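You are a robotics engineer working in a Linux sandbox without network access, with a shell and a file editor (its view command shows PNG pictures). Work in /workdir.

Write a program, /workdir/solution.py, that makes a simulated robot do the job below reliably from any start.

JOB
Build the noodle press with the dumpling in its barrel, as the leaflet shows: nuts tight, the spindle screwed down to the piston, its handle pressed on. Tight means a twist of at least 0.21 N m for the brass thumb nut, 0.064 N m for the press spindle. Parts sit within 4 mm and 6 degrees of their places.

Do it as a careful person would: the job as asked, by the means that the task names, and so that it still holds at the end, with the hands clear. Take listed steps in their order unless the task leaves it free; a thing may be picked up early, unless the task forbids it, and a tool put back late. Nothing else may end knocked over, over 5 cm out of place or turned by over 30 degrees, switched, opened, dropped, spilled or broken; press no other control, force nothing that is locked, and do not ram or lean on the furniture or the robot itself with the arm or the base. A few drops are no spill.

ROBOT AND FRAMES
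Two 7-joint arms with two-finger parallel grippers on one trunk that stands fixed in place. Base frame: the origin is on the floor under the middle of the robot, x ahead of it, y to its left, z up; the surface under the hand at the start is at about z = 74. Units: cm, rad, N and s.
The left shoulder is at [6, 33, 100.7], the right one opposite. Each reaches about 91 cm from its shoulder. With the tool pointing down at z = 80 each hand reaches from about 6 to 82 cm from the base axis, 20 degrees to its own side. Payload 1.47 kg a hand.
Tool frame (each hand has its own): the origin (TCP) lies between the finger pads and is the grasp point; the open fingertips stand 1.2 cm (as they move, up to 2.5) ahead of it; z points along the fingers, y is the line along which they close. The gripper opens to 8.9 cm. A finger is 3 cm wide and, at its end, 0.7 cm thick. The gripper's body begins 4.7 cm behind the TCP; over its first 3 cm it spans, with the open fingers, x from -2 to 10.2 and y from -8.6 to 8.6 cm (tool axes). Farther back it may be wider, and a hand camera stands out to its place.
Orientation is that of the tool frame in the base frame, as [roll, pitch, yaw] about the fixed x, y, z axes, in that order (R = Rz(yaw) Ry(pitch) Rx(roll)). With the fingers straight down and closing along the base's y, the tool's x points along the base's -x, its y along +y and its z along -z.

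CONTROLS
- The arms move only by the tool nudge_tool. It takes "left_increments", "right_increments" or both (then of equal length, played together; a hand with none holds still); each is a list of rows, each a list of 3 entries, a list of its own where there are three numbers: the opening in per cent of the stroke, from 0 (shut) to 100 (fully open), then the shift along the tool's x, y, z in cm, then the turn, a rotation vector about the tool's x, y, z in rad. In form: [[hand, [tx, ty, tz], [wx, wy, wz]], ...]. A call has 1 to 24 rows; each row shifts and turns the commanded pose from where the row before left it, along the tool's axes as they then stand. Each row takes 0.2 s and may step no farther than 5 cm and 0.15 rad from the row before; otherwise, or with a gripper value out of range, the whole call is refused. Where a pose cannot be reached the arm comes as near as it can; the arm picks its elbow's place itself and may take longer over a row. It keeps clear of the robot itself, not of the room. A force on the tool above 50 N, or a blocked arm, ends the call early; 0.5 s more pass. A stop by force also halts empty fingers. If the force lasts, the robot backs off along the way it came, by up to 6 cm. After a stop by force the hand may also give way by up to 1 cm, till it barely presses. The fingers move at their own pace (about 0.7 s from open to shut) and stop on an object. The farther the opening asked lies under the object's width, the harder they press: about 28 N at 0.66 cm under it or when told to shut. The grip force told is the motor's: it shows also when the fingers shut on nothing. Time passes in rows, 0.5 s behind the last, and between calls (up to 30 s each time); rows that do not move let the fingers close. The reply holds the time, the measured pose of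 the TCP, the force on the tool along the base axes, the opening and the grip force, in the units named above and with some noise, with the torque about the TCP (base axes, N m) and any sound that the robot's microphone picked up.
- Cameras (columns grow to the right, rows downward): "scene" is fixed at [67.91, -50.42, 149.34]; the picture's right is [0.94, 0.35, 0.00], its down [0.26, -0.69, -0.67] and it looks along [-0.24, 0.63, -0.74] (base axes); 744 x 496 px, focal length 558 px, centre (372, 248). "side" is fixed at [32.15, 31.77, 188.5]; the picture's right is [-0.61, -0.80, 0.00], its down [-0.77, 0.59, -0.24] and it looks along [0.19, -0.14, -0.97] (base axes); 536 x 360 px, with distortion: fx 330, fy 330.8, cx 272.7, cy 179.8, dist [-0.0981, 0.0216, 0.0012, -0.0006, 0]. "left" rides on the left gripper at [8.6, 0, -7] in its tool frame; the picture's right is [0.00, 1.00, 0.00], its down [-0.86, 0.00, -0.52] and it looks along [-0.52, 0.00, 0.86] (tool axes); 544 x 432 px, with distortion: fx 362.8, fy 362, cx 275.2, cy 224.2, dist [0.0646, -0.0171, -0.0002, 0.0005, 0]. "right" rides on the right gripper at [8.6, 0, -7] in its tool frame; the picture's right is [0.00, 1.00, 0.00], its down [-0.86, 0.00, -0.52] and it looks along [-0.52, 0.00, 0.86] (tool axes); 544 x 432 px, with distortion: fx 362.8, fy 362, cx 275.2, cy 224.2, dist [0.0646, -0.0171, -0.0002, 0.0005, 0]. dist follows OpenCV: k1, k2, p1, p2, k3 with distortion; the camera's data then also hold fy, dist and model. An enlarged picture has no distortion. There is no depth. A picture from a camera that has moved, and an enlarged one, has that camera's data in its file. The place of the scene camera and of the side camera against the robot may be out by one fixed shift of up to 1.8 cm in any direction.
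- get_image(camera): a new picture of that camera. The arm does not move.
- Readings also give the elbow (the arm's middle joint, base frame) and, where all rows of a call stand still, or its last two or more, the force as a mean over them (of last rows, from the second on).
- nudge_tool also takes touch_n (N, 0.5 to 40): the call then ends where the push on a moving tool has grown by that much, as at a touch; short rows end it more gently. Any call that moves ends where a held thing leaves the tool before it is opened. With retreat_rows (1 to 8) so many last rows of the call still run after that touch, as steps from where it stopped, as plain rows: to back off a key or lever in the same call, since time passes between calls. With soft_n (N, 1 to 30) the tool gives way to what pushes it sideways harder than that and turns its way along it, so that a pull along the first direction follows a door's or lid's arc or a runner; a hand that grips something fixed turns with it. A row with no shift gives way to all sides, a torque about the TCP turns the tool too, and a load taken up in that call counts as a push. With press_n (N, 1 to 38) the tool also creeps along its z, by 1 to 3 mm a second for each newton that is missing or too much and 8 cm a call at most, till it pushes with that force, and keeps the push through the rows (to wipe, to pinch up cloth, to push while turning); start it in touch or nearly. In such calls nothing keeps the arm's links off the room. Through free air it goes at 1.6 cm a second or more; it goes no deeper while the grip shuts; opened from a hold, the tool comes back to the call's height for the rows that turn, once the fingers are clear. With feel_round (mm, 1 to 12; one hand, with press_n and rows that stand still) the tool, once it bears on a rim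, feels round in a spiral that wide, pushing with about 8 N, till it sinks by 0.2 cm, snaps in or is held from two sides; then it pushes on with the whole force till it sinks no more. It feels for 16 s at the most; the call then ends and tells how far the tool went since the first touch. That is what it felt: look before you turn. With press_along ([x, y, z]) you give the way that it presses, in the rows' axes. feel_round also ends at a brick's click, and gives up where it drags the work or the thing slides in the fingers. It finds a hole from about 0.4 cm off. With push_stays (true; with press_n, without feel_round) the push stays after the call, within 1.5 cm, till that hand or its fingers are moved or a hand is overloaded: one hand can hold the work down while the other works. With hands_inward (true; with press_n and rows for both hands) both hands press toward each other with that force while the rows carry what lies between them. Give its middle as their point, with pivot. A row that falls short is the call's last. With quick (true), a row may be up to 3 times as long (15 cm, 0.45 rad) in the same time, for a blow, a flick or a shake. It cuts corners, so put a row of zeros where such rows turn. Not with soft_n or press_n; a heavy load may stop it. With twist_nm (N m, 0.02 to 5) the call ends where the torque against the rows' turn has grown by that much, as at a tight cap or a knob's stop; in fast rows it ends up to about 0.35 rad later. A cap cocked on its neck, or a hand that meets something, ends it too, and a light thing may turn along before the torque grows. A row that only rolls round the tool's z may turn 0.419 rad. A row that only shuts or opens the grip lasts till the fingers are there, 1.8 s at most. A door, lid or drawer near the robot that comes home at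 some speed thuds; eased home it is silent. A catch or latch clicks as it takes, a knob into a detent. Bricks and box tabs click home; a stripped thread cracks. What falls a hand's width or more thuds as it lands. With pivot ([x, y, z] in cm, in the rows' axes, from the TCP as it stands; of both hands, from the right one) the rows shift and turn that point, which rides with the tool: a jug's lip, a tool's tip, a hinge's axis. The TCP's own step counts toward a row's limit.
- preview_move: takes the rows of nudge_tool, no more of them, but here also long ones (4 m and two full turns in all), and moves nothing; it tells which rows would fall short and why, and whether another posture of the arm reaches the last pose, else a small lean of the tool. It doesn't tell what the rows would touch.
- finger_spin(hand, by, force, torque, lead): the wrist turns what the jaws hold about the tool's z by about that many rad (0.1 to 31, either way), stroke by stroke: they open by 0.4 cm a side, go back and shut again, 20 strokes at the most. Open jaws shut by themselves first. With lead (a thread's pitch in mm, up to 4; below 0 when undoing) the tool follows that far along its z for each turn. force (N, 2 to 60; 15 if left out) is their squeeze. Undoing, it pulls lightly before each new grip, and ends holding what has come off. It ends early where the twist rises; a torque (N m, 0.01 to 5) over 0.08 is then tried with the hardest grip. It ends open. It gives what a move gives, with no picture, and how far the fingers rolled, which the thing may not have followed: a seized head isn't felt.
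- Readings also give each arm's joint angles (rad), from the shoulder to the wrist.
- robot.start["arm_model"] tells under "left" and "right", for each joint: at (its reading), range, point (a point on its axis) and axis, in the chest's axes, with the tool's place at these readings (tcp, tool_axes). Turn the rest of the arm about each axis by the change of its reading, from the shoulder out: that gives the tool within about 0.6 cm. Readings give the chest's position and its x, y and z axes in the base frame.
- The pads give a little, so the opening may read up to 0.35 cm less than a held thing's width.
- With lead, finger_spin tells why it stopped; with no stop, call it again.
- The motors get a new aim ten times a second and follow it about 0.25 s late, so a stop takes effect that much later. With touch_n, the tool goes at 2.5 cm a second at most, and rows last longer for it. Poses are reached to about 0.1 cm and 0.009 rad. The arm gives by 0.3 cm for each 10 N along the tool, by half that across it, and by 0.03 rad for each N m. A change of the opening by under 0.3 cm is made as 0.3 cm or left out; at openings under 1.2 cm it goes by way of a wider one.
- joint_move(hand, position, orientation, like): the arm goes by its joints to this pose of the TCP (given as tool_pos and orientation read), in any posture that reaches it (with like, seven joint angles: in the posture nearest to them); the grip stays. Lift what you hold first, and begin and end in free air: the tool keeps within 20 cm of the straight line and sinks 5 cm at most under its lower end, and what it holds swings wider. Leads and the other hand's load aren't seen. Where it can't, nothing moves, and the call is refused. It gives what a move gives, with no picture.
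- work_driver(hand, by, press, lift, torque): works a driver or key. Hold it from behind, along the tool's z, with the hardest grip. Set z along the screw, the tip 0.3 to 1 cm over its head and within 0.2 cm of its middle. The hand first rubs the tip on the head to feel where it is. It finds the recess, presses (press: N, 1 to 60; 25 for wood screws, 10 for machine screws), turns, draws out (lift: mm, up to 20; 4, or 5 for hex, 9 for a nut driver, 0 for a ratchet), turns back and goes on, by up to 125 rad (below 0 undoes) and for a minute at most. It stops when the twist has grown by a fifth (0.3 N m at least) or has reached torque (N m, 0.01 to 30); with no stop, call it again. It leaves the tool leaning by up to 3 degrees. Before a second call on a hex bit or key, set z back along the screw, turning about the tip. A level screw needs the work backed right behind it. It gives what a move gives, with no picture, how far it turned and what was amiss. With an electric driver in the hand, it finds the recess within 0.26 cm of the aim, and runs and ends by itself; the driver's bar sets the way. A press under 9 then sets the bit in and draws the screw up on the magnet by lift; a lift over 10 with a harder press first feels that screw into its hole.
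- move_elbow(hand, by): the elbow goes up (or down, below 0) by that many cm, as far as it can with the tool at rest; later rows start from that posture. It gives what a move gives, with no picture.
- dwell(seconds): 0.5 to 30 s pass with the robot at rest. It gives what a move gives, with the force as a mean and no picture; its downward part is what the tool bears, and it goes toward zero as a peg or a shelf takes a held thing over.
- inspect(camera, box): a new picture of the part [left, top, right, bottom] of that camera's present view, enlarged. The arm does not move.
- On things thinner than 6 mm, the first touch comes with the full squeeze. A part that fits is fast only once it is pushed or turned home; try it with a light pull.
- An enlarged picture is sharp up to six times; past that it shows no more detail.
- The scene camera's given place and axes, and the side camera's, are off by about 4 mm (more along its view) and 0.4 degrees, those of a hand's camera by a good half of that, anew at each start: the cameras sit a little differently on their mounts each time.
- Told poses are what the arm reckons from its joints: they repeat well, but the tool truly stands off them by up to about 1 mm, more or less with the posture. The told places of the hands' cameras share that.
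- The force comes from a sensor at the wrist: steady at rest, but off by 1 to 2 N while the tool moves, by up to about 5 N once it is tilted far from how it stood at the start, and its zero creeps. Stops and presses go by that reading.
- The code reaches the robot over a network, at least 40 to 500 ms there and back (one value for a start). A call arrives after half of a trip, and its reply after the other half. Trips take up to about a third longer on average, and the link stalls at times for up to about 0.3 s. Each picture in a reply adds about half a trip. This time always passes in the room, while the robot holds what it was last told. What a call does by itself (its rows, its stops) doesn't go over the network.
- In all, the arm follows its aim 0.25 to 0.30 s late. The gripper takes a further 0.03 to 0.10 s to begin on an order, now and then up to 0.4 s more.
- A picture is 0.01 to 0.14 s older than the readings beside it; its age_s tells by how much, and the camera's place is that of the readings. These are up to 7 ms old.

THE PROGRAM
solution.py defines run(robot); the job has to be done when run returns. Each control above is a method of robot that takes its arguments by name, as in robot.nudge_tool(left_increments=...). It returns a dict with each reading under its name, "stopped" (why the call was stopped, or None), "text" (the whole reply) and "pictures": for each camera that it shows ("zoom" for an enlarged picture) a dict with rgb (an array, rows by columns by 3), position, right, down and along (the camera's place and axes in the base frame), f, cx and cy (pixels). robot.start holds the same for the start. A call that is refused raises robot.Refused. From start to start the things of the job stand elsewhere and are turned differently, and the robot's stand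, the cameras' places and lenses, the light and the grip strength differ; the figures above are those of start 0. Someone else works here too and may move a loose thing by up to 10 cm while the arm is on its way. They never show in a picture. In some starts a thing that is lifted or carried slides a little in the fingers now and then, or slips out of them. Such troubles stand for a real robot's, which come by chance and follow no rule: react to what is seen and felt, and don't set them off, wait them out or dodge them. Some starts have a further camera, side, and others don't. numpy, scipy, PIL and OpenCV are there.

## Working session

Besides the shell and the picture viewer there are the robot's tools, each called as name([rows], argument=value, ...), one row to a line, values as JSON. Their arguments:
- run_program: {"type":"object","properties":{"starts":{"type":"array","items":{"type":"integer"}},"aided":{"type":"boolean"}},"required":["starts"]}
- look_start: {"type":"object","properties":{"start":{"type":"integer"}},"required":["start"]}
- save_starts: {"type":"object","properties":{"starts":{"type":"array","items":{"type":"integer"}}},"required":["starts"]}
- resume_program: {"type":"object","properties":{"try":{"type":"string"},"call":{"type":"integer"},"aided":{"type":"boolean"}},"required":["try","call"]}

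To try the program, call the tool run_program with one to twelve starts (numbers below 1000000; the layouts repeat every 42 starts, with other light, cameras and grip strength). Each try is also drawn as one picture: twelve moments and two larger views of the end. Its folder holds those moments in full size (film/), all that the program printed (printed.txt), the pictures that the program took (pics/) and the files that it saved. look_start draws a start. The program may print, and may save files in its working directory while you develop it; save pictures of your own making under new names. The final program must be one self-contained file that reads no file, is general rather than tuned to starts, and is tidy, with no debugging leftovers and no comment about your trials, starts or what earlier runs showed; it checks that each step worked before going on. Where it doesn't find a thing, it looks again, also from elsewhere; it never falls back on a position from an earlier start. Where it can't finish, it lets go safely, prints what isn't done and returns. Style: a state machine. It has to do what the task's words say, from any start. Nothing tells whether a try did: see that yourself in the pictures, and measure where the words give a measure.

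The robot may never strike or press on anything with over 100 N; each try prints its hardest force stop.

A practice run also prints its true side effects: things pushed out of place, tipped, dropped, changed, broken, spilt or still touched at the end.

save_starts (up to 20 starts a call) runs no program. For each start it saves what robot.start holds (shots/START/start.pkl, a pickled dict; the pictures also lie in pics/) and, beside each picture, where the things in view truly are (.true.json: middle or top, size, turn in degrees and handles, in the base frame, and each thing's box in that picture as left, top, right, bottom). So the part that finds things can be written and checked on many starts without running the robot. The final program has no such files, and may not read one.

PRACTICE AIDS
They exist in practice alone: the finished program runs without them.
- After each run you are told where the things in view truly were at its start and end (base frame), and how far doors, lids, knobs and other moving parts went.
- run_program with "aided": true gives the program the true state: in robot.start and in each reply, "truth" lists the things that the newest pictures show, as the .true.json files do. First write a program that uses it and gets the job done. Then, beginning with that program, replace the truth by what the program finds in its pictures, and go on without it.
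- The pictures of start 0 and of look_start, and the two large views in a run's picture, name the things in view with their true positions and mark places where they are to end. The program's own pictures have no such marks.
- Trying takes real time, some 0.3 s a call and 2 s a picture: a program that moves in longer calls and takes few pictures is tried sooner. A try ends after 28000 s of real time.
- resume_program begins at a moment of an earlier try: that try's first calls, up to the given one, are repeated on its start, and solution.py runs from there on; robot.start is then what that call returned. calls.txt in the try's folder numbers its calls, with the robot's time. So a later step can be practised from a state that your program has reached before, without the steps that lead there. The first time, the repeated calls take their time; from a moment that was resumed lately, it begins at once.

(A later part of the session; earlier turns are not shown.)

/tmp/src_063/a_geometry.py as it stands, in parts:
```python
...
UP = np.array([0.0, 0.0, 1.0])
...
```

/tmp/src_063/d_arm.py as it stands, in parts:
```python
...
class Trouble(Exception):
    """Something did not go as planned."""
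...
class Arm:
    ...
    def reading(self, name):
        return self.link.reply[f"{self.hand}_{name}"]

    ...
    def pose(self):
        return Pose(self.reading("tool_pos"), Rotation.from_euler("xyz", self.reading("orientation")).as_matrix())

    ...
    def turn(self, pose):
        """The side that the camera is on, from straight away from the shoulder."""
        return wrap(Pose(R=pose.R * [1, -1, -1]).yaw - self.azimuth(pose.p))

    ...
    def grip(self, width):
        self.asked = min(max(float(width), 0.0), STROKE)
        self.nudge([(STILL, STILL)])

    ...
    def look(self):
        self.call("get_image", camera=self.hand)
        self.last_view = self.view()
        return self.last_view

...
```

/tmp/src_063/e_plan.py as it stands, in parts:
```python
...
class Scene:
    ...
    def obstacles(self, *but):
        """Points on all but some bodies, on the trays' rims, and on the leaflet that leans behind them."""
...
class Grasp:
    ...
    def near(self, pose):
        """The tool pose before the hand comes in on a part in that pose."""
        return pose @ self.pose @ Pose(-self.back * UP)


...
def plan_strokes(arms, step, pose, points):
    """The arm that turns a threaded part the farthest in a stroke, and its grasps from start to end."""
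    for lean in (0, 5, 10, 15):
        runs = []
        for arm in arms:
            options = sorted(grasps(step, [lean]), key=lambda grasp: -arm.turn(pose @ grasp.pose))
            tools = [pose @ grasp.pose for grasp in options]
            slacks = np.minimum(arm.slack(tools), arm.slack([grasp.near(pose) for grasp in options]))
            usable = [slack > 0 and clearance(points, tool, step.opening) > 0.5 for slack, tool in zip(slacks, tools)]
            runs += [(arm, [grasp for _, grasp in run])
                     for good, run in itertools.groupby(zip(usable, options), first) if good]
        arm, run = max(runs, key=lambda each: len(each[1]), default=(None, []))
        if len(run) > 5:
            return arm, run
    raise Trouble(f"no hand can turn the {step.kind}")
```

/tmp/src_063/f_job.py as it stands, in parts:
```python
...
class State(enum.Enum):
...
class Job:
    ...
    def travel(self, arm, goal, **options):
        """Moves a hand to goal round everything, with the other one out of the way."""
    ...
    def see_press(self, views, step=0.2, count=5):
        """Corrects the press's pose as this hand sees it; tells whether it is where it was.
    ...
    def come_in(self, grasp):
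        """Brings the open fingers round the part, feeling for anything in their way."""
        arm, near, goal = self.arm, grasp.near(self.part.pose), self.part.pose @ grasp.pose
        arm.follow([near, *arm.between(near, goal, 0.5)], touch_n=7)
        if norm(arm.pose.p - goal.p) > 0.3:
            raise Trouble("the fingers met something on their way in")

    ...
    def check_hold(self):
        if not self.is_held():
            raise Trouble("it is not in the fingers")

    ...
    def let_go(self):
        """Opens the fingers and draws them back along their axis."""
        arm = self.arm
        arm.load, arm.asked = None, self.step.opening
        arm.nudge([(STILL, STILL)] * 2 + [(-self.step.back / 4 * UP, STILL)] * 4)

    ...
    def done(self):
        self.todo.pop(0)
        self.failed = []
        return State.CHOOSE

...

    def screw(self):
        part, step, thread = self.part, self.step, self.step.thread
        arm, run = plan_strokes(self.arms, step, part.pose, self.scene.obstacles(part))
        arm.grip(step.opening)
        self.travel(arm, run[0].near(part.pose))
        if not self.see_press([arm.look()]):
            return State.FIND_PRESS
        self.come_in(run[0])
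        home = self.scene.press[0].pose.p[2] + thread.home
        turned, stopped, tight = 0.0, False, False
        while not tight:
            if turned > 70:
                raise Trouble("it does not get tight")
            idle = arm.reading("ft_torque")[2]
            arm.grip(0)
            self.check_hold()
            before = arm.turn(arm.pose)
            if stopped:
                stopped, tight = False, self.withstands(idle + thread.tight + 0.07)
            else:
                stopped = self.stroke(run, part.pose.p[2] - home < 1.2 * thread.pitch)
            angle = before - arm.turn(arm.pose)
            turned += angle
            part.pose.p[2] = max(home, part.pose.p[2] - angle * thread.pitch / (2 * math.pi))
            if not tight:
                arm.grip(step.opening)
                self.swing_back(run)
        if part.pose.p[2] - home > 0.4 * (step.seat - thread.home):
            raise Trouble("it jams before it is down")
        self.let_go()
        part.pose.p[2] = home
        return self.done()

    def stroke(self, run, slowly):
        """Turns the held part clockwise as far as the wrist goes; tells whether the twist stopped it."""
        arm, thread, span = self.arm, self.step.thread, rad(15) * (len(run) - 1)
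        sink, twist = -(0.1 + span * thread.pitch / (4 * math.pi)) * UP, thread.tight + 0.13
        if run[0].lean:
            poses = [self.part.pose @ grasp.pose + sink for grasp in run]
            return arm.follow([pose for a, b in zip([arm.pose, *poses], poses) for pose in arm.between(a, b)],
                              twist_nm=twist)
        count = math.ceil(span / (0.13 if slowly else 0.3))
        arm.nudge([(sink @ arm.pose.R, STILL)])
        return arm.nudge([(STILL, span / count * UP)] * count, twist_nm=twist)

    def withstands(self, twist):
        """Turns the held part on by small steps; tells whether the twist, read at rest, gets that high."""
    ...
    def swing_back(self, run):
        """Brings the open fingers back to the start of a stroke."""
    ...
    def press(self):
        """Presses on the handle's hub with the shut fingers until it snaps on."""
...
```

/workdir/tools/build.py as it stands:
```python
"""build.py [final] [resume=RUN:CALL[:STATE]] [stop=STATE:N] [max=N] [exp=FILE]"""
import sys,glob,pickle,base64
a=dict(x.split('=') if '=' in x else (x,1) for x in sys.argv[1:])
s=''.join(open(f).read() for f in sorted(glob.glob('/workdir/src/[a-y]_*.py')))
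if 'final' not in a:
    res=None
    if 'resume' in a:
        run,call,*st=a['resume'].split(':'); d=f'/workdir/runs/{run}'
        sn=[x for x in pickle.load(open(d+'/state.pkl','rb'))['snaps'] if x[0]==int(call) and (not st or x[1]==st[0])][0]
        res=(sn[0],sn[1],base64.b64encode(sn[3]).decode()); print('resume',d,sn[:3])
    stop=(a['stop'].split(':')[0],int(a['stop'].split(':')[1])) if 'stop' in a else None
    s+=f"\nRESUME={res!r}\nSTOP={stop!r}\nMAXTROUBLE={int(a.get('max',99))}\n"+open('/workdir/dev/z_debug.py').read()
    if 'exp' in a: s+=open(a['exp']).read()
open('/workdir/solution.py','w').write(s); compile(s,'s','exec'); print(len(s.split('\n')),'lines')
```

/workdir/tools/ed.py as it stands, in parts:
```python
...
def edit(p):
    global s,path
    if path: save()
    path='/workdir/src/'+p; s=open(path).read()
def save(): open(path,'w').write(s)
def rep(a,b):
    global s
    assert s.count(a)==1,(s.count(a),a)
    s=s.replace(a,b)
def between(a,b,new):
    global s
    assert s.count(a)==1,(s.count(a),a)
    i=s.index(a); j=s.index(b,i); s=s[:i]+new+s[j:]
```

```bash
cd /workdir; cat > /tmp/e.py <<'EOF'
from ed import *
edit('f_job.py')
between("    def screw(self):", "    def stroke(self, run, slowly):", '''    def screw(self):
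        part, step, thread = self.part, self.step, self.step.thread
        seat, home = self.scene.press[0].pose.p[2] + np.array([step.seat, thread.home])
        start = part.pose + (seat - part.pose.p[2]) * UP
        arm, run = plan_strokes(self.arms, step, start, self.scene.obstacles(part))
        arm.grip(step.opening)
        self.travel(arm, run[0].near(part.pose))
        if not self.see_press([arm.look()]):
            return State.FIND_PRESS
        self.come_in(run[0])
        turned, seated, tight = 0.0, False, False
        while not tight:
            if turned > 70:
                raise Trouble("it does not get tight")
            idle = arm.reading("ft_torque")[2]
            arm.grip(0)
            self.check_hold()
            before = arm.turn(arm.pose)
            if seated:
                seated, tight = False, self.withstands(idle + thread.tight + 0.07)
            else:   # pads that slide over a seated part's knurl do not always stop the stroke
                stopped = self.stroke(run, part.pose.p[2] - home < 1.2 * thread.pitch)
                seated = stopped or arm.reading("ft_torque")[2] > idle + 0.06 or part.pose.p[2] <= home
            angle = before - arm.turn(arm.pose)
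            turned += angle
            part.pose.p[2] = max(home, part.pose.p[2] - angle * thread.pitch / (2 * math.pi))
            if not tight:
                arm.grip(step.opening)
                self.swing_back(run)
        if part.pose.p[2] - home > 0.4 * (seat - home):
            raise Trouble("it jams before it is down")
        self.let_go()
        part.pose.p[2] = home
        return self.done()

''')
edit('e_plan.py')
rep("for lean in (0, 5, 10, 15):", "for lean in (0, 5, 10, 15, 20):")
save()
EOF
PYTHONPATH=tools python3 /tmp/e.py; python3 tools/build.py resume=063_start151:347:SCREW stop=CHOOSE:4 max=5
```

```text
resume /workdir/runs/063_start151 (347, 'SCREW', 'nut')
1976 lines
```

resume_program(try="063_start151", call=347)

```text
start 151: the program ran to its end; ended at 1014 s after 92 calls; force stops 0; side effects: none; picture: runs/065_start151/film.png
truly, at the start (base frame, cm): cast iron press foot middle [66.2, 10.0, 75.6], turned -90.0 degrees; catch dish middle [56.3, 32.2, 75.2], turned -88.0 degrees; three-cornered plate middle [56.9, 52.7, 74.8], turned -88.0 degrees; three-armed yoke middle [72.4, 53.3, 75.4], turned -88.0 degrees; press leg middle [77.2, -8.5, 84.4], turned -90.0 degrees; brass sleeve middle [67.7, -8.5, 79.1], turned -90.0 degrees; press leg middle [77.2, -16.0, 84.4], turned -90.0 degrees; brass sleeve middle [67.7, -16.0, 79.1], turned -90.0 degrees; press leg middle [77.2, -23.5, 84.4], turned -90.0 degrees; brass sleeve middle [67.7, -23.5, 79.1], turned -90.0 degrees; holed die cup middle [67.3, 31.6, 75.6], turned -88.0 degrees; press barrel middle [67.7, -33.0, 77.5], turned -90.0 degrees; rice dumpling middle [53.7, -33.0, 76.1], turned -90.0 degrees; press piston middle [59.2, -23.5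, 77.0], turned -90.0 degrees; brass thumb nut middle [52.2, -8.5, 75.1], turned -90.0 degrees; brass thumb nut middle [52.2, -16.0, 75.1], turned -90.0 degrees
truly, at the end (base frame, cm): cast iron press foot middle [66.2, 10.0, 75.6], turned -90.0 degrees; catch dish middle [66.2, 10.0, 76.2], turned -86.0 degrees; three-cornered plate middle [65.4, 8.5, 83.6], turned 150.0 degrees; three-armed yoke middle [68.0, 10.0, 94.5], turned -90.0 degrees; press leg middle [73.4, 10.0, 85.4], turned -2.0 degrees; brass sleeve middle [73.5, 10.1, 88.7], turned -76.0 degrees; press leg middle [62.6, 16.3, 85.4], turned -60.0 degrees; brass sleeve middle [62.6, 16.2, 88.7], turned 16.0 degrees; press leg middle [62.6, 3.8, 85.4], turned -30.0 degrees; brass sleeve middle [62.7, 3.9, 88.7], turned -119.0 degrees; holed die cup middle [66.3, 10.0, 84.4], turned -88.0 degrees; press barrel middle [66.3, 9.9, 86.7], turned -120.0 degrees; rice dumpling middle [66.4, 10.0, 85.3], turned 47.0 degrees; press piston middle [66.4, 10.0, 89.6], turned 15.0 degrees; brass thumb nut middle [73.4, 10.0, 95.0], turned -130.0 degrees; brass thumb nut middle [52.2, -16.0, 75.1], turned -90.0 degrees
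The noodle press is built.
clock 1014.1 calls 439 left to do 4
```

```bash
cd /workdir; tail -22 runs/065_start151/log.txt | cut -c1-230
```

```text
   #419 [965.8] L nudge 15  p[73.17  9.77 97.56] f[-0.5 -1.  -0.4] t[ 0.16 -0.09  0.01] w4.43 g0.1 q[0.03 0.92 0.98] 
   #420 [967.2] L nudge 1  p[73.13  9.74 97.48] f[-0.5 -0.9 -0.4] t[ 0.14 -0.09  0.01] w2.79 g27.7 q[0.03 0.92 0.97] 
   #421 [971.0] L nudge 15 {'twist_nm': 0.34} p[73.42 10.42 97.47] f[-0.8 -0.6  3. ] t[ 0.04  0.17 -0.05] w2.79 g27.9 q[ 0.48  0.84 -0.96] 
   #422 [972.1] L nudge 1  p[73.41 10.49 97.4 ] f[0.7 0.  0.2] t[ 0.    0.09 -0.02] w4.41 g0.0 q[ 0.48  0.84 -0.96] 
   #423 [975.7] L nudge 14  p[73.04  9.65 97.48] f[-0.1 -0.7 -0.4] t[ 0.1  -0.03  0.02] w4.41 g0.0 q[0.04 0.94 0.98] 
   #424 [976.9] L nudge 1  p[73.04  9.65 97.49] f[-0.4 -0.4 -0.3] t[ 0.09 -0.04  0.03] w2.69 g28.5 q[0.04 0.94 0.98] 
   #425 [980.6] L nudge 15 {'twist_nm': 0.34} p[73.43 10.49 97.45] f[ 0.5 -0.3  2.3] t[ 0.02  0.12 -0.05] w2.69 g27.7 q[ 0.5   0.83 -0.95] 
   #426 [981.8] L nudge 1  p[73.42 10.51 97.36] f[ 0.5 -0.1  0.3] t[ 0.02  0.07 -0.02] w4.43 g0.1 q[ 0.5   0.83 -0.95] 
   #427 [985.5] L nudge 14  p[73.16  9.64 97.44] f[-0.4 -0.7 -0.2] t[ 0.1  -0.08  0.01] w4.43 g0.0 q[0.01 0.93 0.97] 
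   #428 [986.7] L nudge 1  p[73.15  9.65 97.43] f[-1.1 -0.2 -0.1] t[ 0.09 -0.08  0.03] w2.79 g27.5 q[0.01 0.93 0.97] 
   #429 [990.5] L nudge 15 {'twist_nm': 0.34} p[73.36 10.48 97.39] f[ 0.3 -1.   2.6] t[ 0.05  0.08 -0.03] w2.79 g28.1 q[ 0.52  0.85 -0.94] 
   #430 [991.7] L nudge 1  p[73.36 10.48 97.33] f[ 0.4 -0.3  0.1] t[ 0.04  0.04 -0.01] w4.41 g0.0 q[ 0.52  0.85 -0.94] 
   #431 [995.3] L nudge 14  p[73.1   9.62 97.4 ] f[-0.6 -0.8 -0.4] t[ 0.11 -0.1   0.01] w4.41 g0.1 q[0.03 0.93 0.97] 
   #432 [996.5] L nudge 1  p[73.12  9.73 97.48] f[-0.7 -0.4  1.5] t[ 0.1  -0.08  0.01] w2.73 g27.5 q[0.03 0.93 0.97] 
   #433 [1000.4] L nudge 15 {'twist_nm': 0.34} p[73.35 10.39 97.38] f[-2.6 -0.5  4.1] t[0.09 0.12 0.12] w2.79 g28.2 q[ 0.48  0.83 -0.95] 
   #434 [1002.0] L nudge 1  p[73.35 10.38 97.37] f[ 0.7 -0.1  0.4] t[ 0.03  0.09 -0.02] w4.41 g0.0 q[ 0.49  0.83 -0.95] 
   #435 [1005.6] L nudge 14  p[73.23  9.77 97.28] f[-0.3 -0.3 -0.3] t[ 0.06 -0.06  0.  ] w4.41 g0.0 q[0.   0.95 0.96] 
   #436 [1006.7] L nudge 1  p[73.16  9.78 97.23] f[-1.3  0.4 -0.4] t[ 0.08 -0.05  0.06] w2.75 g28.2 q[0.   0.95 0.96] 
   #437 [1007.7] L nudge 1  p[73.16  9.81 97.23] f[ 0.3 -0.8 -0.4] t[ 0.11 -0.09  0.31] w2.79 g27.8 q[0.02 1.01 0.88] 
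   #438 [1009.9] L nudge 6  p[ 72.33   9.39 100.7 ] f[-0.3 -0.9 -0.7] t[ 0.12 -0.08  0.03] w4.41 g0.0 q[0.03 0.95 0.86] 
FINISH nut call 438 t 1010 
   #439 [1014.1] L nudge 17  p[ 43.97  59.03 110.15] f[ 0.2 -0.4  0.2] t[ 0.05  0.02 -0.01] w4.41 g0.1 q[-0.38  1.72  0.02] 
```

```bash
cd /workdir; python3 tools/build.py final; cp solution.py /tmp/final_066.py; rm -rf /tmp/src_066; cp -r src /tmp/src_066; awk 'length>120' solution.py | wc -l; python3 -m pyflakes solution.py 2>/dev/null | head; python3 -c "import ast;ast.parse(open('solution.py').read());print('ok')"; grep -n "open(\|pickle\|truth\|_log" solution.py | head
```

```text
1872 lines
0
ok
```

run_program(starts=[168,169,170,171,172,173,174,175,176,177,178,179])

```text
start 168: the program ran to its end; ended at 1216 s after 614 calls; force stops 0; side effects: none; picture: runs/066_start168/film.png
truly, at the start (base frame, cm): cast iron press foot middle [61.2, 25.0, 75.6], turned -90.0 degrees; catch dish middle [49.5, 48.2, 75.2], turned -94.0 degrees; three-cornered plate middle [52.4, 68.5, 74.8], turned -94.0 degrees; three-armed yoke middle [67.8, 67.3, 75.4], turned -94.0 degrees; press leg middle [72.2, 6.5, 84.4], turned -90.0 degrees; brass sleeve middle [62.7, 6.5, 79.1], turned -90.0 degrees; press leg middle [72.2, -1.0, 84.4], turned -90.0 degrees; brass sleeve middle [62.7, -1.0, 79.1], turned -90.0 degrees; press leg middle [72.2, -8.5, 84.4], turned -90.0 degrees; brass sleeve middle [62.7, -8.5, 79.1], turned -90.0 degrees; holed die cup middle [60.4, 46.3, 75.6], turned -94.0 degrees; press barrel middle [62.7, -18.0, 77.5], turned -90.0 degrees; rice dumpling middle [48.7, -18.0, 76.1], turned -90.0 degrees; press piston middle [54.2, -8.5, 77.0], turned -90.0 degrees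; brass thumb nut middle [47.2, 6.5, 75.1], turned -90.0 degrees; brass thumb nut middle [47.2, -1.0, 75.1], turned -90.0 degrees
truly, at the end (base frame, cm): cast iron press foot middle [61.2, 25.0, 75.6], turned -90.0 degrees; catch dish middle [61.2, 25.0, 76.2], turned -79.0 degrees; three-cornered plate middle [63.0, 25.0, 83.6], turned -90.0 degrees; three-armed yoke middle [63.0, 25.0, 94.5], turned -90.0 degrees; press leg middle [68.4, 25.0, 85.4], turned -92.0 degrees; brass sleeve middle [68.3, 25.0, 88.7], turned -15.0 degrees; press leg middle [57.6, 31.2, 85.4], turned 28.0 degrees; brass sleeve middle [57.6, 31.2, 88.7], turned -43.0 degrees; press leg middle [57.6, 18.8, 85.4], turned -32.0 degrees; brass sleeve middle [57.5, 18.7, 88.7], turned -59.0 degrees; holed die cup middle [61.2, 25.0, 84.4], turned 146.0 degrees; press barrel middle [61.3, 25.1, 86.7], turned -120.0 degrees; rice dumpling middle [61.1, 25.1, 85.3], turned -79.0 degrees; press piston middle [61.3, 25.1, 89.6], turned -60.0 degrees; brass thumb nut middle [68.4, 25.0, 95.0], turned -113.0 degrees; brass thumb nut middle [57.6, 31.2, 95.0], turned -113.0 degrees
The noodle press is built.

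start 169: the program ran to its end; ended at 874 s after 390 calls; force stops 0; side effects: none; picture: runs/066_start169/film.png
truly, at the start (base frame, cm): cast iron press foot middle [56.2, 10.0, 75.6], turned -90.0 degrees; catch dish middle [45.7, 30.0, 75.2], turned -90.0 degrees; three-cornered plate middle [47.0, 50.5, 74.8], turned -90.0 degrees; three-armed yoke middle [62.5, 50.5, 75.4], turned -90.0 degrees; press leg middle [67.2, -8.5, 84.4], turned -90.0 degrees; brass sleeve middle [57.7, -8.5, 79.1], turned -90.0 degrees; press leg middle [67.2, -16.0, 84.4], turned -90.0 degrees; brass sleeve middle [57.7, -16.0, 79.1], turned -90.0 degrees; press leg middle [67.2, -23.5, 84.4], turned -90.0 degrees; brass sleeve middle [57.7, -23.5, 79.1], turned -90.0 degrees; holed die cup middle [56.7, 29.0, 75.6], turned -90.0 degrees; press barrel middle [57.7, -33.0, 77.5], turned -90.0 degrees; rice dumpling middle [43.7, -33.0, 76.1], turned -90.0 degrees; press piston middle [49.2, -23.5, 77.0], turned -90.0 degrees; brass thumb nut middle [42.2, -8.5, 75.1], turned -90.0 degrees; brass thumb nut middle [42.2, -16.0, 75.1], turned -90.0 degrees
truly, at the end (base frame, cm): cast iron press foot middle [56.4, 8.4, 75.6], turned -95.0 degrees; catch dish middle [56.3, 8.6, 76.2], turned -90.0 degrees; three-cornered plate middle [47.0, 50.5, 74.8], turned -90.0 degrees; three-armed yoke middle [62.5, 50.5, 75.4], turned -90.0 degrees; press leg middle [72.1, 8.2, 81.4], turned -79.0 degrees; brass sleeve middle [57.7, -8.5, 79.1], turned -90.0 degrees; press leg middle [54.4, 18.6, 86.0], turned 24.0 degrees; brass sleeve middle [57.7, -16.0, 79.1], turned -90.0 degrees; press leg middle [52.3, 2.5, 85.4], turned -35.0 degrees; brass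 sleeve middle [57.7, -23.5, 79.1], turned -90.0 degrees; holed die cup middle [56.7, 29.0, 75.6], turned -90.0 degrees; press barrel middle [57.7, -33.0, 77.5], turned -90.0 degrees; rice dumpling middle [43.7, -33.0, 76.1], turned -90.0 degrees; press piston middle [49.2, -23.5, 77.0], turned -90.0 degrees; brass thumb nut middle [42.2, -8.5, 75.1], turned -90.0 degrees; brass thumb nut middle [42.2, -16.0, 75.1], turned -90.0 degrees
leg: the press has been moved
leg: it is not in its place
leg: it is nowhere to be seen
leg: it is nowhere to be seen
leg: it is nowhere to be seen
leg: it is nowhere to be seen
leg: it is nowhere to be seen
leg: it is nowhere to be seen
Not done: leg, plate, cup, barrel, dumpling, piston, sleeve, sleeve, sleeve, yoke, nut, nut, nut, spindle, handle

start 170: the program ran to its end; ended at 1500 s after 658 calls; force stops 0; side effects: none; picture: runs/066_start170/film.png
truly, at the start (base frame, cm): cast iron press foot middle [61.2, 15.0, 75.6], turned -90.0 degrees; catch dish middle [51.1, 36.1, 75.2], turned -88.0 degrees; three-cornered plate middle [51.7, 56.6, 74.8], turned -88.0 degrees; three-armed yoke middle [67.2, 57.2, 75.4], turned -88.0 degrees; press leg middle [72.2, -3.5, 84.4], turned -90.0 degrees; brass sleeve middle [62.7, -3.5, 79.1], turned -90.0 degrees; press leg middle [72.2, -11.0, 84.4], turned -90.0 degrees; brass sleeve middle [62.7, -11.0, 79.1], turned -90.0 degrees; press leg middle [72.2, -18.5, 84.4], turned -90.0 degrees; brass sleeve middle [62.7, -18.5, 79.1], turned -90.0 degrees; holed die cup middle [62.1, 35.5, 75.6], turned -88.0 degrees; press barrel middle [62.7, -28.0, 77.5], turned -90.0 degrees; rice dumpling middle [48.7, -28.0, 76.1], turned -90.0 degrees; press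 piston middle [54.2, -18.5, 77.0], turned -90.0 degrees; brass thumb nut middle [47.2, -3.5, 75.1], turned -90.0 degrees; brass thumb nut middle [47.2, -11.0, 75.1], turned -90.0 degrees
truly, at the end (base frame, cm): cast iron press foot middle [61.2, 15.0, 75.6], turned -90.0 degrees; catch dish middle [61.3, 15.0, 76.2], turned -73.0 degrees; three-cornered plate middle [62.9, 15.0, 83.6], turned -90.0 degrees; three-armed yoke middle [63.0, 15.0, 94.5], turned -90.0 degrees; press leg middle [68.4, 15.0, 85.4], turned -92.0 degrees; brass sleeve middle [68.4, 15.0, 88.7], turned -30.0 degrees; press leg middle [57.6, 21.2, 85.4], turned 28.0 degrees; brass sleeve middle [57.6, 21.2, 88.7], turned -89.0 degrees; press leg middle [57.6, 8.8, 85.4], turned -32.0 degrees; brass sleeve middle [57.6, 8.9, 88.7], turned 1.0 degrees; holed die cup middle [61.2, 15.0, 84.4], turned 154.0 degrees; press barrel middle [61.2, 15.0, 86.7], turned 15.0 degrees; rice dumpling middle [61.3, 15.2, 85.3], turned 47.0 degrees; press piston middle [61.3, 15.0, 89.6], turned -135.0 degrees; brass thumb nut middle [68.4, 15.0, 95.0], turned -114.0 degrees; brass thumb nut middle [57.6, 21.3, 95.0], turned -171.0 degrees
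dumpling: it is not where it was
The noodle press is built.

start 171: the program ran to its end; ended at 343 s after 178 calls; force stops 0; side effects: press leg2 on the floor; picture: runs/066_start171/film.png
truly, at the start (base frame, cm): cast iron press foot middle [61.2, 25.0, 75.6], turned -90.0 degrees; catch dish middle [49.8, 46.4, 75.2], turned -92.0 degrees; three-cornered plate middle [51.7, 66.8, 74.8], turned -92.0 degrees; three-armed yoke middle [67.2, 66.3, 75.4], turned -92.0 degrees; press leg middle [72.3, 6.3, 84.4], turned -91.0 degrees; brass sleeve middle [62.8, 6.4, 79.1], turned -91.0 degrees; press leg middle [72.2, -1.2, 84.4], turned -91.0 degrees; brass sleeve middle [62.7, -1.1, 79.1], turned -91.0 degrees; press leg middle [72.1, -8.7, 84.4], turned -91.0 degrees; brass sleeve middle [62.6, -8.6, 79.1], turned -91.0 degrees; holed die cup middle [60.8, 45.0, 75.6], turned -92.0 degrees; press barrel middle [62.5, -18.1, 77.5], turned -91.0 degrees; rice dumpling middle [48.5, -18.0, 76.1], turned -91.0 degrees; press piston middle [54.1, -8.5, 77.0], turned -91.0 degrees; brass thumb nut middle [47.3, 6.5, 75.1], turned -91.0 degrees; brass thumb nut middle [47.2, -1.0, 75.1], turned -91.0 degrees
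truly, at the end (base frame, cm): cast iron press foot middle [63.2, 26.2, 75.6], turned -79.0 degrees; catch dish middle [63.2, 26.4, 76.2], turned -95.0 degrees; three-cornered plate middle [51.7, 66.8, 74.8], turned -92.0 degrees; three-armed yoke middle [67.2, 66.3, 75.4], turned -92.0 degrees; press leg middle [71.6, 28.1, 86.5], turned -79.0 degrees; brass sleeve middle [62.8, 6.4, 79.1], turned -91.0 degrees; press leg middle [43.7, 37.8, 74.9], turned -95.0 degrees; brass sleeve middle [62.7, -1.1, 79.1], turned -91.0 degrees; press leg middle [41.7, -8.8, 0.9], turned -69.0 degrees; brass sleeve middle [62.6, -8.6, 79.1], turned -91.0 degrees; holed die cup middle [60.8, 45.0, 75.6], turned -92.0 degrees; press barrel middle [62.5, -18.1, 77.5], turned -91.0 degrees; rice dumpling middle [48.5, -18.0, 76.1], turned -91.0 degrees; press piston middle [54.1, -8.5, 77.0], turned -91.0 degrees; brass thumb nut middle [47.3, 6.5, 75.1], turned -91.0 degrees; brass thumb nut middle [47.2, -1.0, 75.1], turned -91.0 degrees
leg: the press is nowhere to be seen
leg: the press is nowhere to be seen
leg: the press is nowhere to be seen
leg: the press is nowhere to be seen
leg: the press is nowhere to be seen
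leg: the press has been moved
leg: the press is nowhere to be seen
leg: the press is nowhere to be seen
Not done: leg, plate, cup, barrel, dumpling, piston, sleeve, sleeve, sleeve, yoke, nut, nut, nut, spindle, handle

start 172: the program ran to its end; ended at 948 s after 393 calls; force stops 0; side effects: none; picture: runs/066_start172/film.png
truly, at the start (base frame, cm): cast iron press foot middle [51.2, 25.0, 75.6], turned -90.0 degrees; catch dish middle [41.4, 46.1, 75.2], turned -89.0 degrees; three-cornered plate middle [42.2, 66.6, 74.8], turned -89.0 degrees; three-armed yoke middle [57.7, 67.0, 75.4], turned -89.0 degrees; press leg middle [62.2, 6.5, 84.4], turned -90.0 degrees; brass sleeve middle [52.7, 6.5, 79.1], turned -90.0 degrees; press leg middle [62.2, -1.0, 84.4], turned -90.0 degrees; brass sleeve middle [52.7, -1.0, 79.1], turned -90.0 degrees; press leg middle [62.2, -8.5, 84.4], turned -90.0 degrees; brass sleeve middle [52.7, -8.5, 79.1], turned -90.0 degrees; holed die cup middle [52.4, 45.3, 75.6], turned -89.0 degrees; press barrel middle [52.7, -18.0, 77.5], turned -90.0 degrees; rice dumpling middle [38.7, -18.0, 76.1], turned -90.0 degrees; press piston middle [44.2, -8.5, 77.0], turned -90.0 degrees; brass thumb nut middle [37.2, 6.5, 75.1], turned -90.0 degrees; brass thumb nut middle [37.2, -1.0, 75.1], turned -90.0 degrees
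truly, at the end (base frame, cm): cast iron press foot middle [50.9, 24.6, 75.6], turned -92.0 degrees; catch dish middle [51.2, 24.1, 76.4], turned -91.0 degrees; three-cornered plate middle [42.2, 66.6, 74.8], turned -89.0 degrees; three-armed yoke middle [57.7, 67.0, 75.4], turned -89.0 degrees; press leg middle [58.1, 24.3, 85.4], turned -1.0 degrees; brass sleeve middle [52.7, 6.5, 79.1], turned -90.0 degrees; press leg middle [61.9, 27.0, 76.2], turned -108.0 degrees; brass sleeve middle [52.7, -1.0, 79.1], turned -90.0 degrees; press leg middle [56.7, 14.0, 74.9], turned -89.0 degrees; brass sleeve middle [52.7, -8.5, 79.1], turned -90.0 degrees; holed die cup middle [52.4, 45.3, 75.6], turned -89.0 degrees; press barrel middle [52.7, -18.0, 77.5], turned -90.0 degrees; rice dumpling middle [38.7, -18.0, 76.1], turned -90.0 degrees; press piston middle [44.2, -8.5, 77.0], turned -90.0 degrees; brass thumb nut middle [37.2, 6.5, 75.1], turned -90.0 degrees; brass thumb nut middle [37.2, -1.0, 75.1], turned -90.0 degrees
leg: the left hand fell short: stopped in row 24 (left hand): the force on the tool changed by as much as was asked; the commanded pose now lies on the row's line, as far along as the tool got
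leg: it does not go in
leg: the press has been moved
leg: it is not in its place
leg: it is nowhere to be seen
leg: it is nowhere to be seen
leg: it is nowhere to be seen
leg: it is nowhere to be seen
leg: it is nowhere to be seen
leg: it is nowhere to be seen
Not done: leg, plate, cup, barrel, dumpling, piston, sleeve, sleeve, sleeve, yoke, nut, nut, nut, spindle, handle

start 173: the program ran to its end; ended at 1218 s after 623 calls; force stops 0; side effects: none; picture: runs/066_start173/film.png
truly, at the start (base frame, cm): cast iron press foot middle [57.5, 25.5, 75.6], turned -89.0 degrees; catch dish middle [45.6, 45.7, 75.2], turned -89.0 degrees; three-cornered plate middle [46.6, 66.2, 74.8], turned -89.0 degrees; three-armed yoke middle [62.1, 66.4, 75.4], turned -89.0 degrees; press leg middle [66.4, 7.3, 84.4], turned -88.0 degrees; brass sleeve middle [56.9, 6.9, 79.1], turned -88.0 degrees; press leg middle [66.7, -0.2, 84.4], turned -88.0 degrees; brass sleeve middle [57.2, -0.5, 79.1], turned -88.0 degrees; press leg middle [67.0, -7.7, 84.4], turned -88.0 degrees; brass sleeve middle [57.5, -8.0, 79.1], turned -88.0 degrees; holed die cup middle [56.7, 44.9, 75.6], turned -89.0 degrees; press barrel middle [57.8, -17.5, 77.5], turned -88.0 degrees; rice dumpling middle [43.9, -18.0, 76.1], turned -88.0 degrees; press piston middle [49.0, -8.4, 77.0], turned -88.0 degrees; brass thumb nut middle [41.5, 6.4, 75.1], turned -88.0 degrees; brass thumb nut middle [41.7, -1.1, 75.1], turned -88.0 degrees
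truly, at the end (base frame, cm): cast iron press foot middle [57.5, 25.5, 75.6], turned -89.0 degrees; catch dish middle [57.5, 25.6, 76.2], turned -74.0 degrees; three-cornered plate middle [59.3, 25.5, 83.6], turned -89.0 degrees; three-armed yoke middle [59.3, 25.5, 94.5], turned -89.0 degrees; press leg middle [64.7, 25.6, 85.4], turned -1.0 degrees; brass sleeve middle [64.7, 25.7, 88.7], turned -56.0 degrees; press leg middle [53.8, 31.7, 85.4], turned -61.0 degrees; brass sleeve middle [53.8, 31.6, 88.7], turned -39.0 degrees; press leg middle [53.9, 19.2, 85.4], turned -31.0 degrees; brass sleeve middle [54.0, 19.2, 88.7], turned -54.0 degrees; holed die cup middle [57.6, 25.5, 84.4], turned 151.0 degrees; press barrel middle [57.6, 25.4, 86.7], turned 78.0 degrees; rice dumpling middle [57.6, 25.3, 85.3], turned -75.0 degrees; press piston middle [57.7, 25.4, 89.6], turned -57.0 degrees; brass thumb nut middle [64.7, 25.6, 95.0], turned -109.0 degrees; brass thumb nut middle [53.8, 31.7, 95.0], turned -156.0 degrees
nut: it is not where it was
The noodle press is built.

start 174: the program ran to its end; ended at 1328 s after 637 calls; force stops 0; side effects: none; picture: runs/066_start174/film.png
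truly, at the start (base frame, cm): cast iron press foot middle [53.8, 10.1, 75.6], turned -92.0 degrees; catch dish middle [46.0, 30.4, 75.2], turned -89.0 degrees; three-cornered plate middle [46.9, 51.0, 74.8], turned -89.0 degrees; three-armed yoke middle [62.4, 51.3, 75.4], turned -89.0 degrees; press leg middle [67.2, -8.5, 84.4], turned -90.0 degrees; brass sleeve middle [57.7, -8.5, 79.1], turned -90.0 degrees; press leg middle [67.2, -16.0, 84.4], turned -90.0 degrees; brass sleeve middle [57.7, -16.0, 79.1], turned -90.0 degrees; press leg middle [67.2, -23.5, 84.4], turned -90.0 degrees; brass sleeve middle [57.7, -23.5, 79.1], turned -90.0 degrees; holed die cup middle [57.0, 29.7, 75.6], turned -89.0 degrees; press barrel middle [57.7, -33.0, 77.5], turned -90.0 degrees; rice dumpling middle [43.7, -33.0, 76.1], turned -90.0 degrees; press piston middle [49.2, -23.5, 77.0], turned -90.0 degrees; brass thumb nut middle [42.2, -8.5, 75.1], turned -90.0 degrees; brass thumb nut middle [42.2, -16.0, 75.1], turned -90.0 degrees
truly, at the end (base frame, cm): cast iron press foot middle [53.8, 10.1, 75.6], turned -92.0 degrees; catch dish middle [53.8, 10.1, 76.2], turned -91.0 degrees; three-cornered plate middle [55.6, 10.0, 83.6], turned -92.0 degrees; three-armed yoke middle [55.5, 10.0, 94.5], turned -92.0 degrees; press leg middle [61.0, 9.8, 85.4], turned -4.0 degrees; brass sleeve middle [61.0, 9.8, 88.7], turned -61.0 degrees; press leg middle [50.4, 16.5, 85.4], turned 26.0 degrees; brass sleeve middle [50.4, 16.5, 88.7], turned -105.0 degrees; press leg middle [49.9, 4.0, 85.4], turned -34.0 degrees; brass sleeve middle [50.0, 4.0, 88.7], turned -63.0 degrees; holed die cup middle [53.9, 10.0, 84.4], turned -91.0 degrees; press barrel middle [53.9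, 10.1, 86.7], turned -62.0 degrees; rice dumpling middle [53.8, 10.1, 85.3], turned -32.0 degrees; press piston middle [53.9, 10.1, 89.6], turned -47.0 degrees; brass thumb nut middle [61.0, 9.8, 95.0], turned -113.0 degrees; brass thumb nut middle [50.4, 16.5, 95.0], turned -174.0 degrees
The noodle press is built.

start 175: the program ran to its end; ended at 1367 s after 684 calls; force stops 0; side effects: none; picture: runs/066_start175/film.png
truly, at the start (base frame, cm): cast iron press foot middle [51.2, 20.0, 75.6], turned -90.0 degrees; catch dish middle [40.7, 40.0, 75.2], turned -90.0 degrees; three-cornered plate middle [42.0, 60.5, 74.8], turned -90.0 degrees; three-armed yoke middle [57.5, 60.5, 75.4], turned -90.0 degrees; press leg middle [62.2, 1.5, 84.4], turned -90.0 degrees; brass sleeve middle [52.7, 1.5, 79.1], turned -90.0 degrees; press leg middle [62.2, -6.0, 84.4], turned -90.0 degrees; brass sleeve middle [52.7, -6.0, 79.1], turned -90.0 degrees; press leg middle [62.2, -13.5, 84.4], turned -90.0 degrees; brass sleeve middle [52.7, -13.5, 79.1], turned -90.0 degrees; holed die cup middle [51.7, 39.0, 75.6], turned -90.0 degrees; press barrel middle [52.7, -23.0, 77.5], turned -90.0 degrees; rice dumpling middle [38.7, -23.0, 76.1], turned -90.0 degrees; press piston middle [44.2, -13.5, 77.0], turned -90.0 degrees; brass thumb nut middle [37.2, 1.5, 75.1], turned -90.0 degrees; brass thumb nut middle [37.2, -6.0, 75.1], turned -90.0 degrees
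truly, at the end (base frame, cm): cast iron press foot middle [51.2, 20.0, 75.6], turned -90.0 degrees; catch dish middle [51.2, 20.0, 76.2], turned 165.0 degrees; three-cornered plate middle [53.0, 20.0, 83.6], turned -90.0 degrees; three-armed yoke middle [53.0, 20.0, 94.5], turned -90.0 degrees; press leg middle [58.4, 20.0, 85.4], turned -2.0 degrees; brass sleeve middle [58.4, 20.1, 88.7], turned -59.0 degrees; press leg middle [47.6, 26.3, 85.4], turned -62.0 degrees; brass sleeve middle [47.6, 26.3, 88.7], turned -59.0 degrees; press leg middle [47.6, 13.8, 85.4], turned -32.0 degrees; brass sleeve middle [47.7, 13.8, 88.7], turned -71.0 degrees; holed die cup middle [51.2, 20.0, 84.4], turned 151.0 degrees; press barrel middle [51.2, 20.0, 86.7], turned -108.0 degrees; rice dumpling middle [51.1, 20.1, 85.3], turned -79.0 degrees; press piston middle [51.2, 20.0, 89.6], turned -45.0 degrees; brass thumb nut middle [58.4, 20.0, 95.0], turned -111.0 degrees; brass thumb nut middle [47.6, 26.3, 95.0], turned -171.0 degrees
dish: it is not where it was
piston: it is not in the fingers
yoke: the left hand fell short: stopped in row 5 (left hand): the held thing left the tool; the commanded pose is now the measured one
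The noodle press is built.

start 176: the program ran to its end; ended at 1530 s after 657 calls; force stops 0; side effects: none; picture: runs/066_start176/film.png
truly, at the start (base frame, cm): cast iron press foot middle [56.2, 15.0, 75.6], turned -90.0 degrees; catch dish middle [44.2, 37.3, 75.2], turned -89.0 degrees; three-cornered plate middle [45.2, 57.8, 74.8], turned -89.0 degrees; three-armed yoke middle [60.7, 58.0, 75.4], turned -89.0 degrees; press leg middle [67.2, -3.5, 84.4], turned -90.0 degrees; brass sleeve middle [57.7, -3.5, 79.1], turned -90.0 degrees; press leg middle [67.2, -11.0, 84.4], turned -90.0 degrees; brass sleeve middle [57.7, -11.0, 79.1], turned -90.0 degrees; press leg middle [67.2, -18.5, 84.4], turned -90.0 degrees; brass sleeve middle [57.7, -18.5, 79.1], turned -90.0 degrees; holed die cup middle [55.2, 36.5, 75.6], turned -89.0 degrees; press barrel middle [57.7, -28.0, 77.5], turned -90.0 degrees; rice dumpling middle [43.7, -28.0, 76.1], turned -90.0 degrees; press piston middle [49.2, -18.5, 77.0], turned -90.0 degrees; brass thumb nut middle [42.2, -3.5, 75.1], turned -90.0 degrees; brass thumb nut middle [42.2, -11.0, 75.1], turned -90.0 degrees
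truly, at the end (base frame, cm): cast iron press foot middle [56.2, 15.0, 75.6], turned -90.0 degrees; catch dish middle [56.2, 15.0, 76.2], turned -73.0 degrees; three-cornered plate middle [58.0, 15.0, 83.6], turned -90.0 degrees; three-armed yoke middle [58.0, 15.0, 94.5], turned -90.0 degrees; press leg middle [63.4, 15.0, 85.4], turned -92.0 degrees; brass sleeve middle [63.4, 15.1, 88.7], turned -58.0 degrees; press leg middle [52.6, 21.3, 85.4], turned 28.0 degrees; brass sleeve middle [52.6, 21.3, 88.7], turned -59.0 degrees; press leg middle [52.6, 8.8, 85.4], turned -32.0 degrees; brass sleeve middle [52.6, 8.8, 88.7], turned -61.0 degrees; holed die cup middle [56.2, 14.9, 84.4], turned 152.0 degrees; press barrel middle [56.2, 15.0, 86.7], turned 15.0 degrees; rice dumpling middle [56.0, 15.1, 85.3], turned -124.0 degrees; press piston middle [56.3, 15.0, 89.6], turned -45.0 degrees; brass thumb nut middle [63.4, 15.0, 95.0], turned -111.0 degrees; brass thumb nut middle [52.6, 21.3, 95.0], turned -9.0 degrees
dumpling: it is not in the fingers
nut: it is not where it was
The noodle press is built.

start 177: the program ran to its end; ended at 1257 s after 636 calls; force stops 0; side effects: none; picture: runs/066_start177/film.png
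truly, at the start (base frame, cm): cast iron press foot middle [46.2, 20.0, 75.6], turned -90.0 degrees; catch dish middle [35.7, 40.0, 75.2], turned -90.0 degrees; three-cornered plate middle [37.0, 60.5, 74.8], turned -90.0 degrees; three-armed yoke middle [52.5, 60.5, 75.4], turned -90.0 degrees; press leg middle [57.2, 1.5, 84.4], turned -90.0 degrees; brass sleeve middle [47.7, 1.5, 79.1], turned -90.0 degrees; press leg middle [57.2, -6.0, 84.4], turned -90.0 degrees; brass sleeve middle [47.7, -6.0, 79.1], turned -90.0 degrees; press leg middle [57.2, -13.5, 84.4], turned -90.0 degrees; brass sleeve middle [47.7, -13.5, 79.1], turned -90.0 degrees; holed die cup middle [46.7, 39.0, 75.6], turned -90.0 degrees; press barrel middle [47.7, -23.0, 77.5], turned -90.0 degrees; rice dumpling middle [33.7, -23.0, 76.1], turned -90.0 degrees; press piston middle [39.2, -13.5, 77.0], turned -90.0 degrees; brass thumb nut middle [32.2, 1.5, 75.1], turned -90.0 degrees; brass thumb nut middle [32.2, -6.0, 75.1], turned -90.0 degrees
truly, at the end (base frame, cm): cast iron press foot middle [46.2, 20.0, 75.6], turned -90.0 degrees; catch dish middle [46.1, 20.0, 76.2], turned -75.0 degrees; three-cornered plate middle [48.0, 20.1, 83.6], turned -90.0 degrees; three-armed yoke middle [48.0, 20.0, 94.5], turned -90.0 degrees; press leg middle [53.4, 20.0, 85.4], turned -92.0 degrees; brass sleeve middle [53.4, 20.1, 88.7], turned -58.0 degrees; press leg middle [42.6, 26.3, 85.4], turned -62.0 degrees; brass sleeve middle [42.6, 26.2, 88.7], turned -59.0 degrees; press leg middle [42.6, 13.8, 85.4], turned -32.0 degrees; brass sleeve middle [42.6, 13.7, 88.7], turned -74.0 degrees; holed die cup middle [46.3, 20.0, 84.4], turned 151.0 degrees; press barrel middle [46.3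, 20.0, 86.7], turned -105.0 degrees; rice dumpling middle [46.3, 20.1, 85.3], turned -82.0 degrees; press piston middle [46.4, 20.0, 89.6], turned 14.0 degrees; brass thumb nut middle [53.4, 20.0, 95.0], turned -111.0 degrees; brass thumb nut middle [42.6, 26.3, 95.0], turned -174.0 degrees
piston: it is not where it was
The noodle press is built.

start 178: the program ran to its end; ended at 1275 s after 611 calls; force stops 0; side effects: none; picture: runs/066_start178/film.png
truly, at the start (base frame, cm): cast iron press foot middle [50.3, 25.1, 75.6], turned -93.0 degrees; catch dish middle [41.3, 46.2, 75.2], turned -89.0 degrees; three-cornered plate middle [42.2, 66.7, 74.8], turned -89.0 degrees; three-armed yoke middle [57.7, 67.0, 75.4], turned -89.0 degrees; press leg middle [62.2, 6.5, 84.4], turned -90.0 degrees; brass sleeve middle [52.7, 6.5, 79.1], turned -90.0 degrees; press leg middle [62.2, -1.0, 84.4], turned -90.0 degrees; brass sleeve middle [52.7, -1.0, 79.1], turned -90.0 degrees; press leg middle [62.2, -8.5, 84.4], turned -90.0 degrees; brass sleeve middle [52.7, -8.5, 79.1], turned -90.0 degrees; holed die cup middle [52.3, 45.4, 75.6], turned -89.0 degrees; press barrel middle [52.7, -18.0, 77.5], turned -90.0 degrees; rice dumpling middle [38.7, -18.0, 76.1], turned -90.0 degrees; press piston middle [44.2, -8.5, 77.0], turned -90.0 degrees; brass thumb nut middle [37.2, 6.5, 75.1], turned -90.0 degrees; brass thumb nut middle [37.2, -1.0, 75.1], turned -90.0 degrees
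truly, at the end (base frame, cm): cast iron press foot middle [50.3, 25.1, 75.6], turned -93.0 degrees; catch dish middle [50.2, 25.1, 76.2], turned -80.0 degrees; three-cornered plate middle [52.1, 25.0, 83.6], turned -93.0 degrees; three-armed yoke middle [52.1, 25.0, 94.5], turned -93.0 degrees; press leg middle [57.5, 24.7, 85.4], turned -5.0 degrees; brass sleeve middle [57.5, 24.7, 88.7], turned -46.0 degrees; press leg middle [47.0, 31.5, 85.4], turned -65.0 degrees; brass sleeve middle [47.1, 31.5, 88.7], turned -42.0 degrees; press leg middle [46.3, 19.0, 85.4], turned -35.0 degrees; brass sleeve middle [46.3, 19.1, 88.7], turned -63.0 degrees; holed die cup middle [50.3, 25.1, 84.4], turned 149.0 degrees; press barrel middle [50.3, 25.1, 86.7], turned -116.0 degrees; rice dumpling middle [50.4, 25.1, 85.3], turned -82.0 degrees; press piston middle [50.3, 25.1, 89.6], turned -48.0 degrees; brass thumb nut middle [57.5, 24.7, 95.0], turned -123.0 degrees; brass thumb nut middle [47.0, 31.5, 95.0], turned -118.0 degrees
dumpling: the left hand fell short: stopped in row 11 (left hand): the held thing left the tool; the commanded pose is now the measured one
The noodle press is built.

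start 179: the program ran to its end; ended at 1211 s after 619 calls; force stops 0; side effects: none; picture: runs/066_start179/film.png
truly, at the start (base frame, cm): cast iron press foot middle [55.0, 10.1, 75.6], turned -88.0 degrees; catch dish middle [45.6, 30.6, 75.2], turned -90.0 degrees; three-cornered plate middle [47.0, 51.1, 74.8], turned -90.0 degrees; three-armed yoke middle [62.5, 51.0, 75.4], turned -90.0 degrees; press leg middle [67.2, -8.5, 84.4], turned -90.0 degrees; brass sleeve middle [57.7, -8.5, 79.1], turned -90.0 degrees; press leg middle [67.2, -16.0, 84.4], turned -90.0 degrees; brass sleeve middle [57.7, -16.0, 79.1], turned -90.0 degrees; press leg middle [67.2, -23.5, 84.4], turned -90.0 degrees; brass sleeve middle [57.7, -23.5, 79.1], turned -90.0 degrees; holed die cup middle [56.6, 29.5, 75.6], turned -90.0 degrees; press barrel middle [57.7, -33.0, 77.5], turned -90.0 degrees; rice dumpling middle [43.7, -33.0, 76.1], turned -90.0 degrees; press piston middle [49.2, -23.5, 77.0], turned -90.0 degrees; brass thumb nut middle [42.2, -8.5, 75.1], turned -90.0 degrees; brass thumb nut middle [42.2, -16.0, 75.1], turned -90.0 degrees
truly, at the end (base frame, cm): cast iron press foot middle [55.1, 9.9, 75.6], turned -89.0 degrees; catch dish middle [55.0, 9.9, 76.2], turned -89.0 degrees; three-cornered plate middle [57.0, 9.9, 83.6], turned -89.0 degrees; three-armed yoke middle [57.0, 9.9, 94.5], turned -89.0 degrees; press leg middle [62.3, 10.0, 85.4], turned -1.0 degrees; brass sleeve middle [62.4, 10.1, 88.7], turned -72.0 degrees; press leg middle [51.4, 16.1, 85.4], turned 29.0 degrees; brass sleeve middle [51.4, 16.1, 88.7], turned -103.0 degrees; press leg middle [51.7, 3.6, 85.4], turned -30.0 degrees; brass sleeve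 middle [51.7, 3.6, 88.7], turned -76.0 degrees; holed die cup middle [55.2, 9.8, 84.4], turned -90.0 degrees; press barrel middle [55.3, 9.8, 86.7], turned 1.0 degrees; rice dumpling middle [55.4, 9.9, 85.3], turned 70.0 degrees; press piston middle [55.3, 9.8, 89.6], turned -119.0 degrees; brass thumb nut middle [62.3, 10.0, 95.0], turned -113.0 degrees; brass thumb nut middle [51.4, 16.1, 95.0], turned -171.0 degrees
The noodle press is built.
```

```bash
cd /workdir; cmp solution.py /tmp/final_066.py && echo same; for s in 169 171 172; do ls runs/066_start$s/pics | grep -c png; done; sed -n 15,110p runs/066_start171/calls.txt | tr '\n' ';' | cut -c1-3500
```

```text
same
128
75
121
15 36.0 s nudge_tool;16 37.0 s nudge_tool;17 37.1 s get_image;18 41.4 s nudge_tool;19 41.5 s get_image;20 45.4 s nudge_tool;21 48.6 s nudge_tool;22 48.7 s get_image;23 54.2 s nudge_tool;24 55.2 s nudge_tool;25 55.3 s get_image;26 59.5 s nudge_tool;27 59.6 s get_image;28 83.0 s nudge_tool;29 86.2 s nudge_tool;30 86.3 s get_image;31 87.6 s nudge_tool;32 87.7 s get_image;33 90.1 s nudge_tool;34 91.1 s nudge_tool;35 92.7 s nudge_tool;36 95.0 s nudge_tool;37 95.1 s get_image;38 100.5 s nudge_tool;39 100.6 s get_image;40 102.2 s nudge_tool;41 105.5 s nudge_tool;42 106.8 s nudge_tool;43 108.9 s nudge_tool;44 109.0 s get_image;45 112.9 s nudge_tool;46 113.0 s get_image;47 115.0 s nudge_tool;48 119.4 s nudge_tool;49 119.5 s get_image;50 121.0 s nudge_tool;51 121.1 s get_image;52 125.7 s nudge_tool;53 126.9 s nudge_tool;54 128.5 s nudge_tool;55 130.9 s nudge_tool;56 131.0 s get_image;57 134.8 s nudge_tool;58 134.9 s get_image;59 136.5 s nudge_tool;60 140.1 s nudge_tool;61 142.9 s nudge_tool;62 144.7 s nudge_tool;63 147.8 s nudge_tool;64 147.8 s get_image;65 149.9 s nudge_tool;66 150.0 s get_image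;67 152.0 s nudge_tool;68 155.2 s nudge_tool;69 155.2 s get_image;70 157.4 s nudge_tool;71 157.5 s get_image;72 162.0 s nudge_tool;73 163.2 s nudge_tool;74 164.8 s nudge_tool;75 169.3 s nudge_tool;76 169.4 s get_image;77 175.3 s nudge_tool;78 177.1 s nudge_tool;79 177.2 s get_image;80 178.5 s nudge_tool;81 182.1 s nudge_tool;82 185.2 s nudge_tool;83 187.0 s nudge_tool;84 190.0 s nudge_tool;85 190.1 s get_image;86 191.8 s nudge_tool;87 191.9 s get_image;88 194.6 s nudge_tool;89 197.6 s nudge_tool;90 201.8 s nudge_tool;91 201.8 s get_image;92 203.2 s nudge_tool;93 203.3 s get_image;94 207.9 s nudge_tool;95 209.1 s nudge_tool;96 210.7 s nudge_tool;97 214.1 s nudge_tool;98 214.2 s get_image;99 218.0 s nudge_tool;100 218.1 s get_image;101 219.8 s nudge_tool;102 223.4 s nudge_tool;103 226.2 s nudge_tool;104 228.0 s nudge_tool;105 230.2 s nudge_tool;106 230.3 s get_image;107 232.3 s nudge_tool;108 232.4 s get_image;109 234.7 s nudge_tool;110 234.8 s get_image;
```

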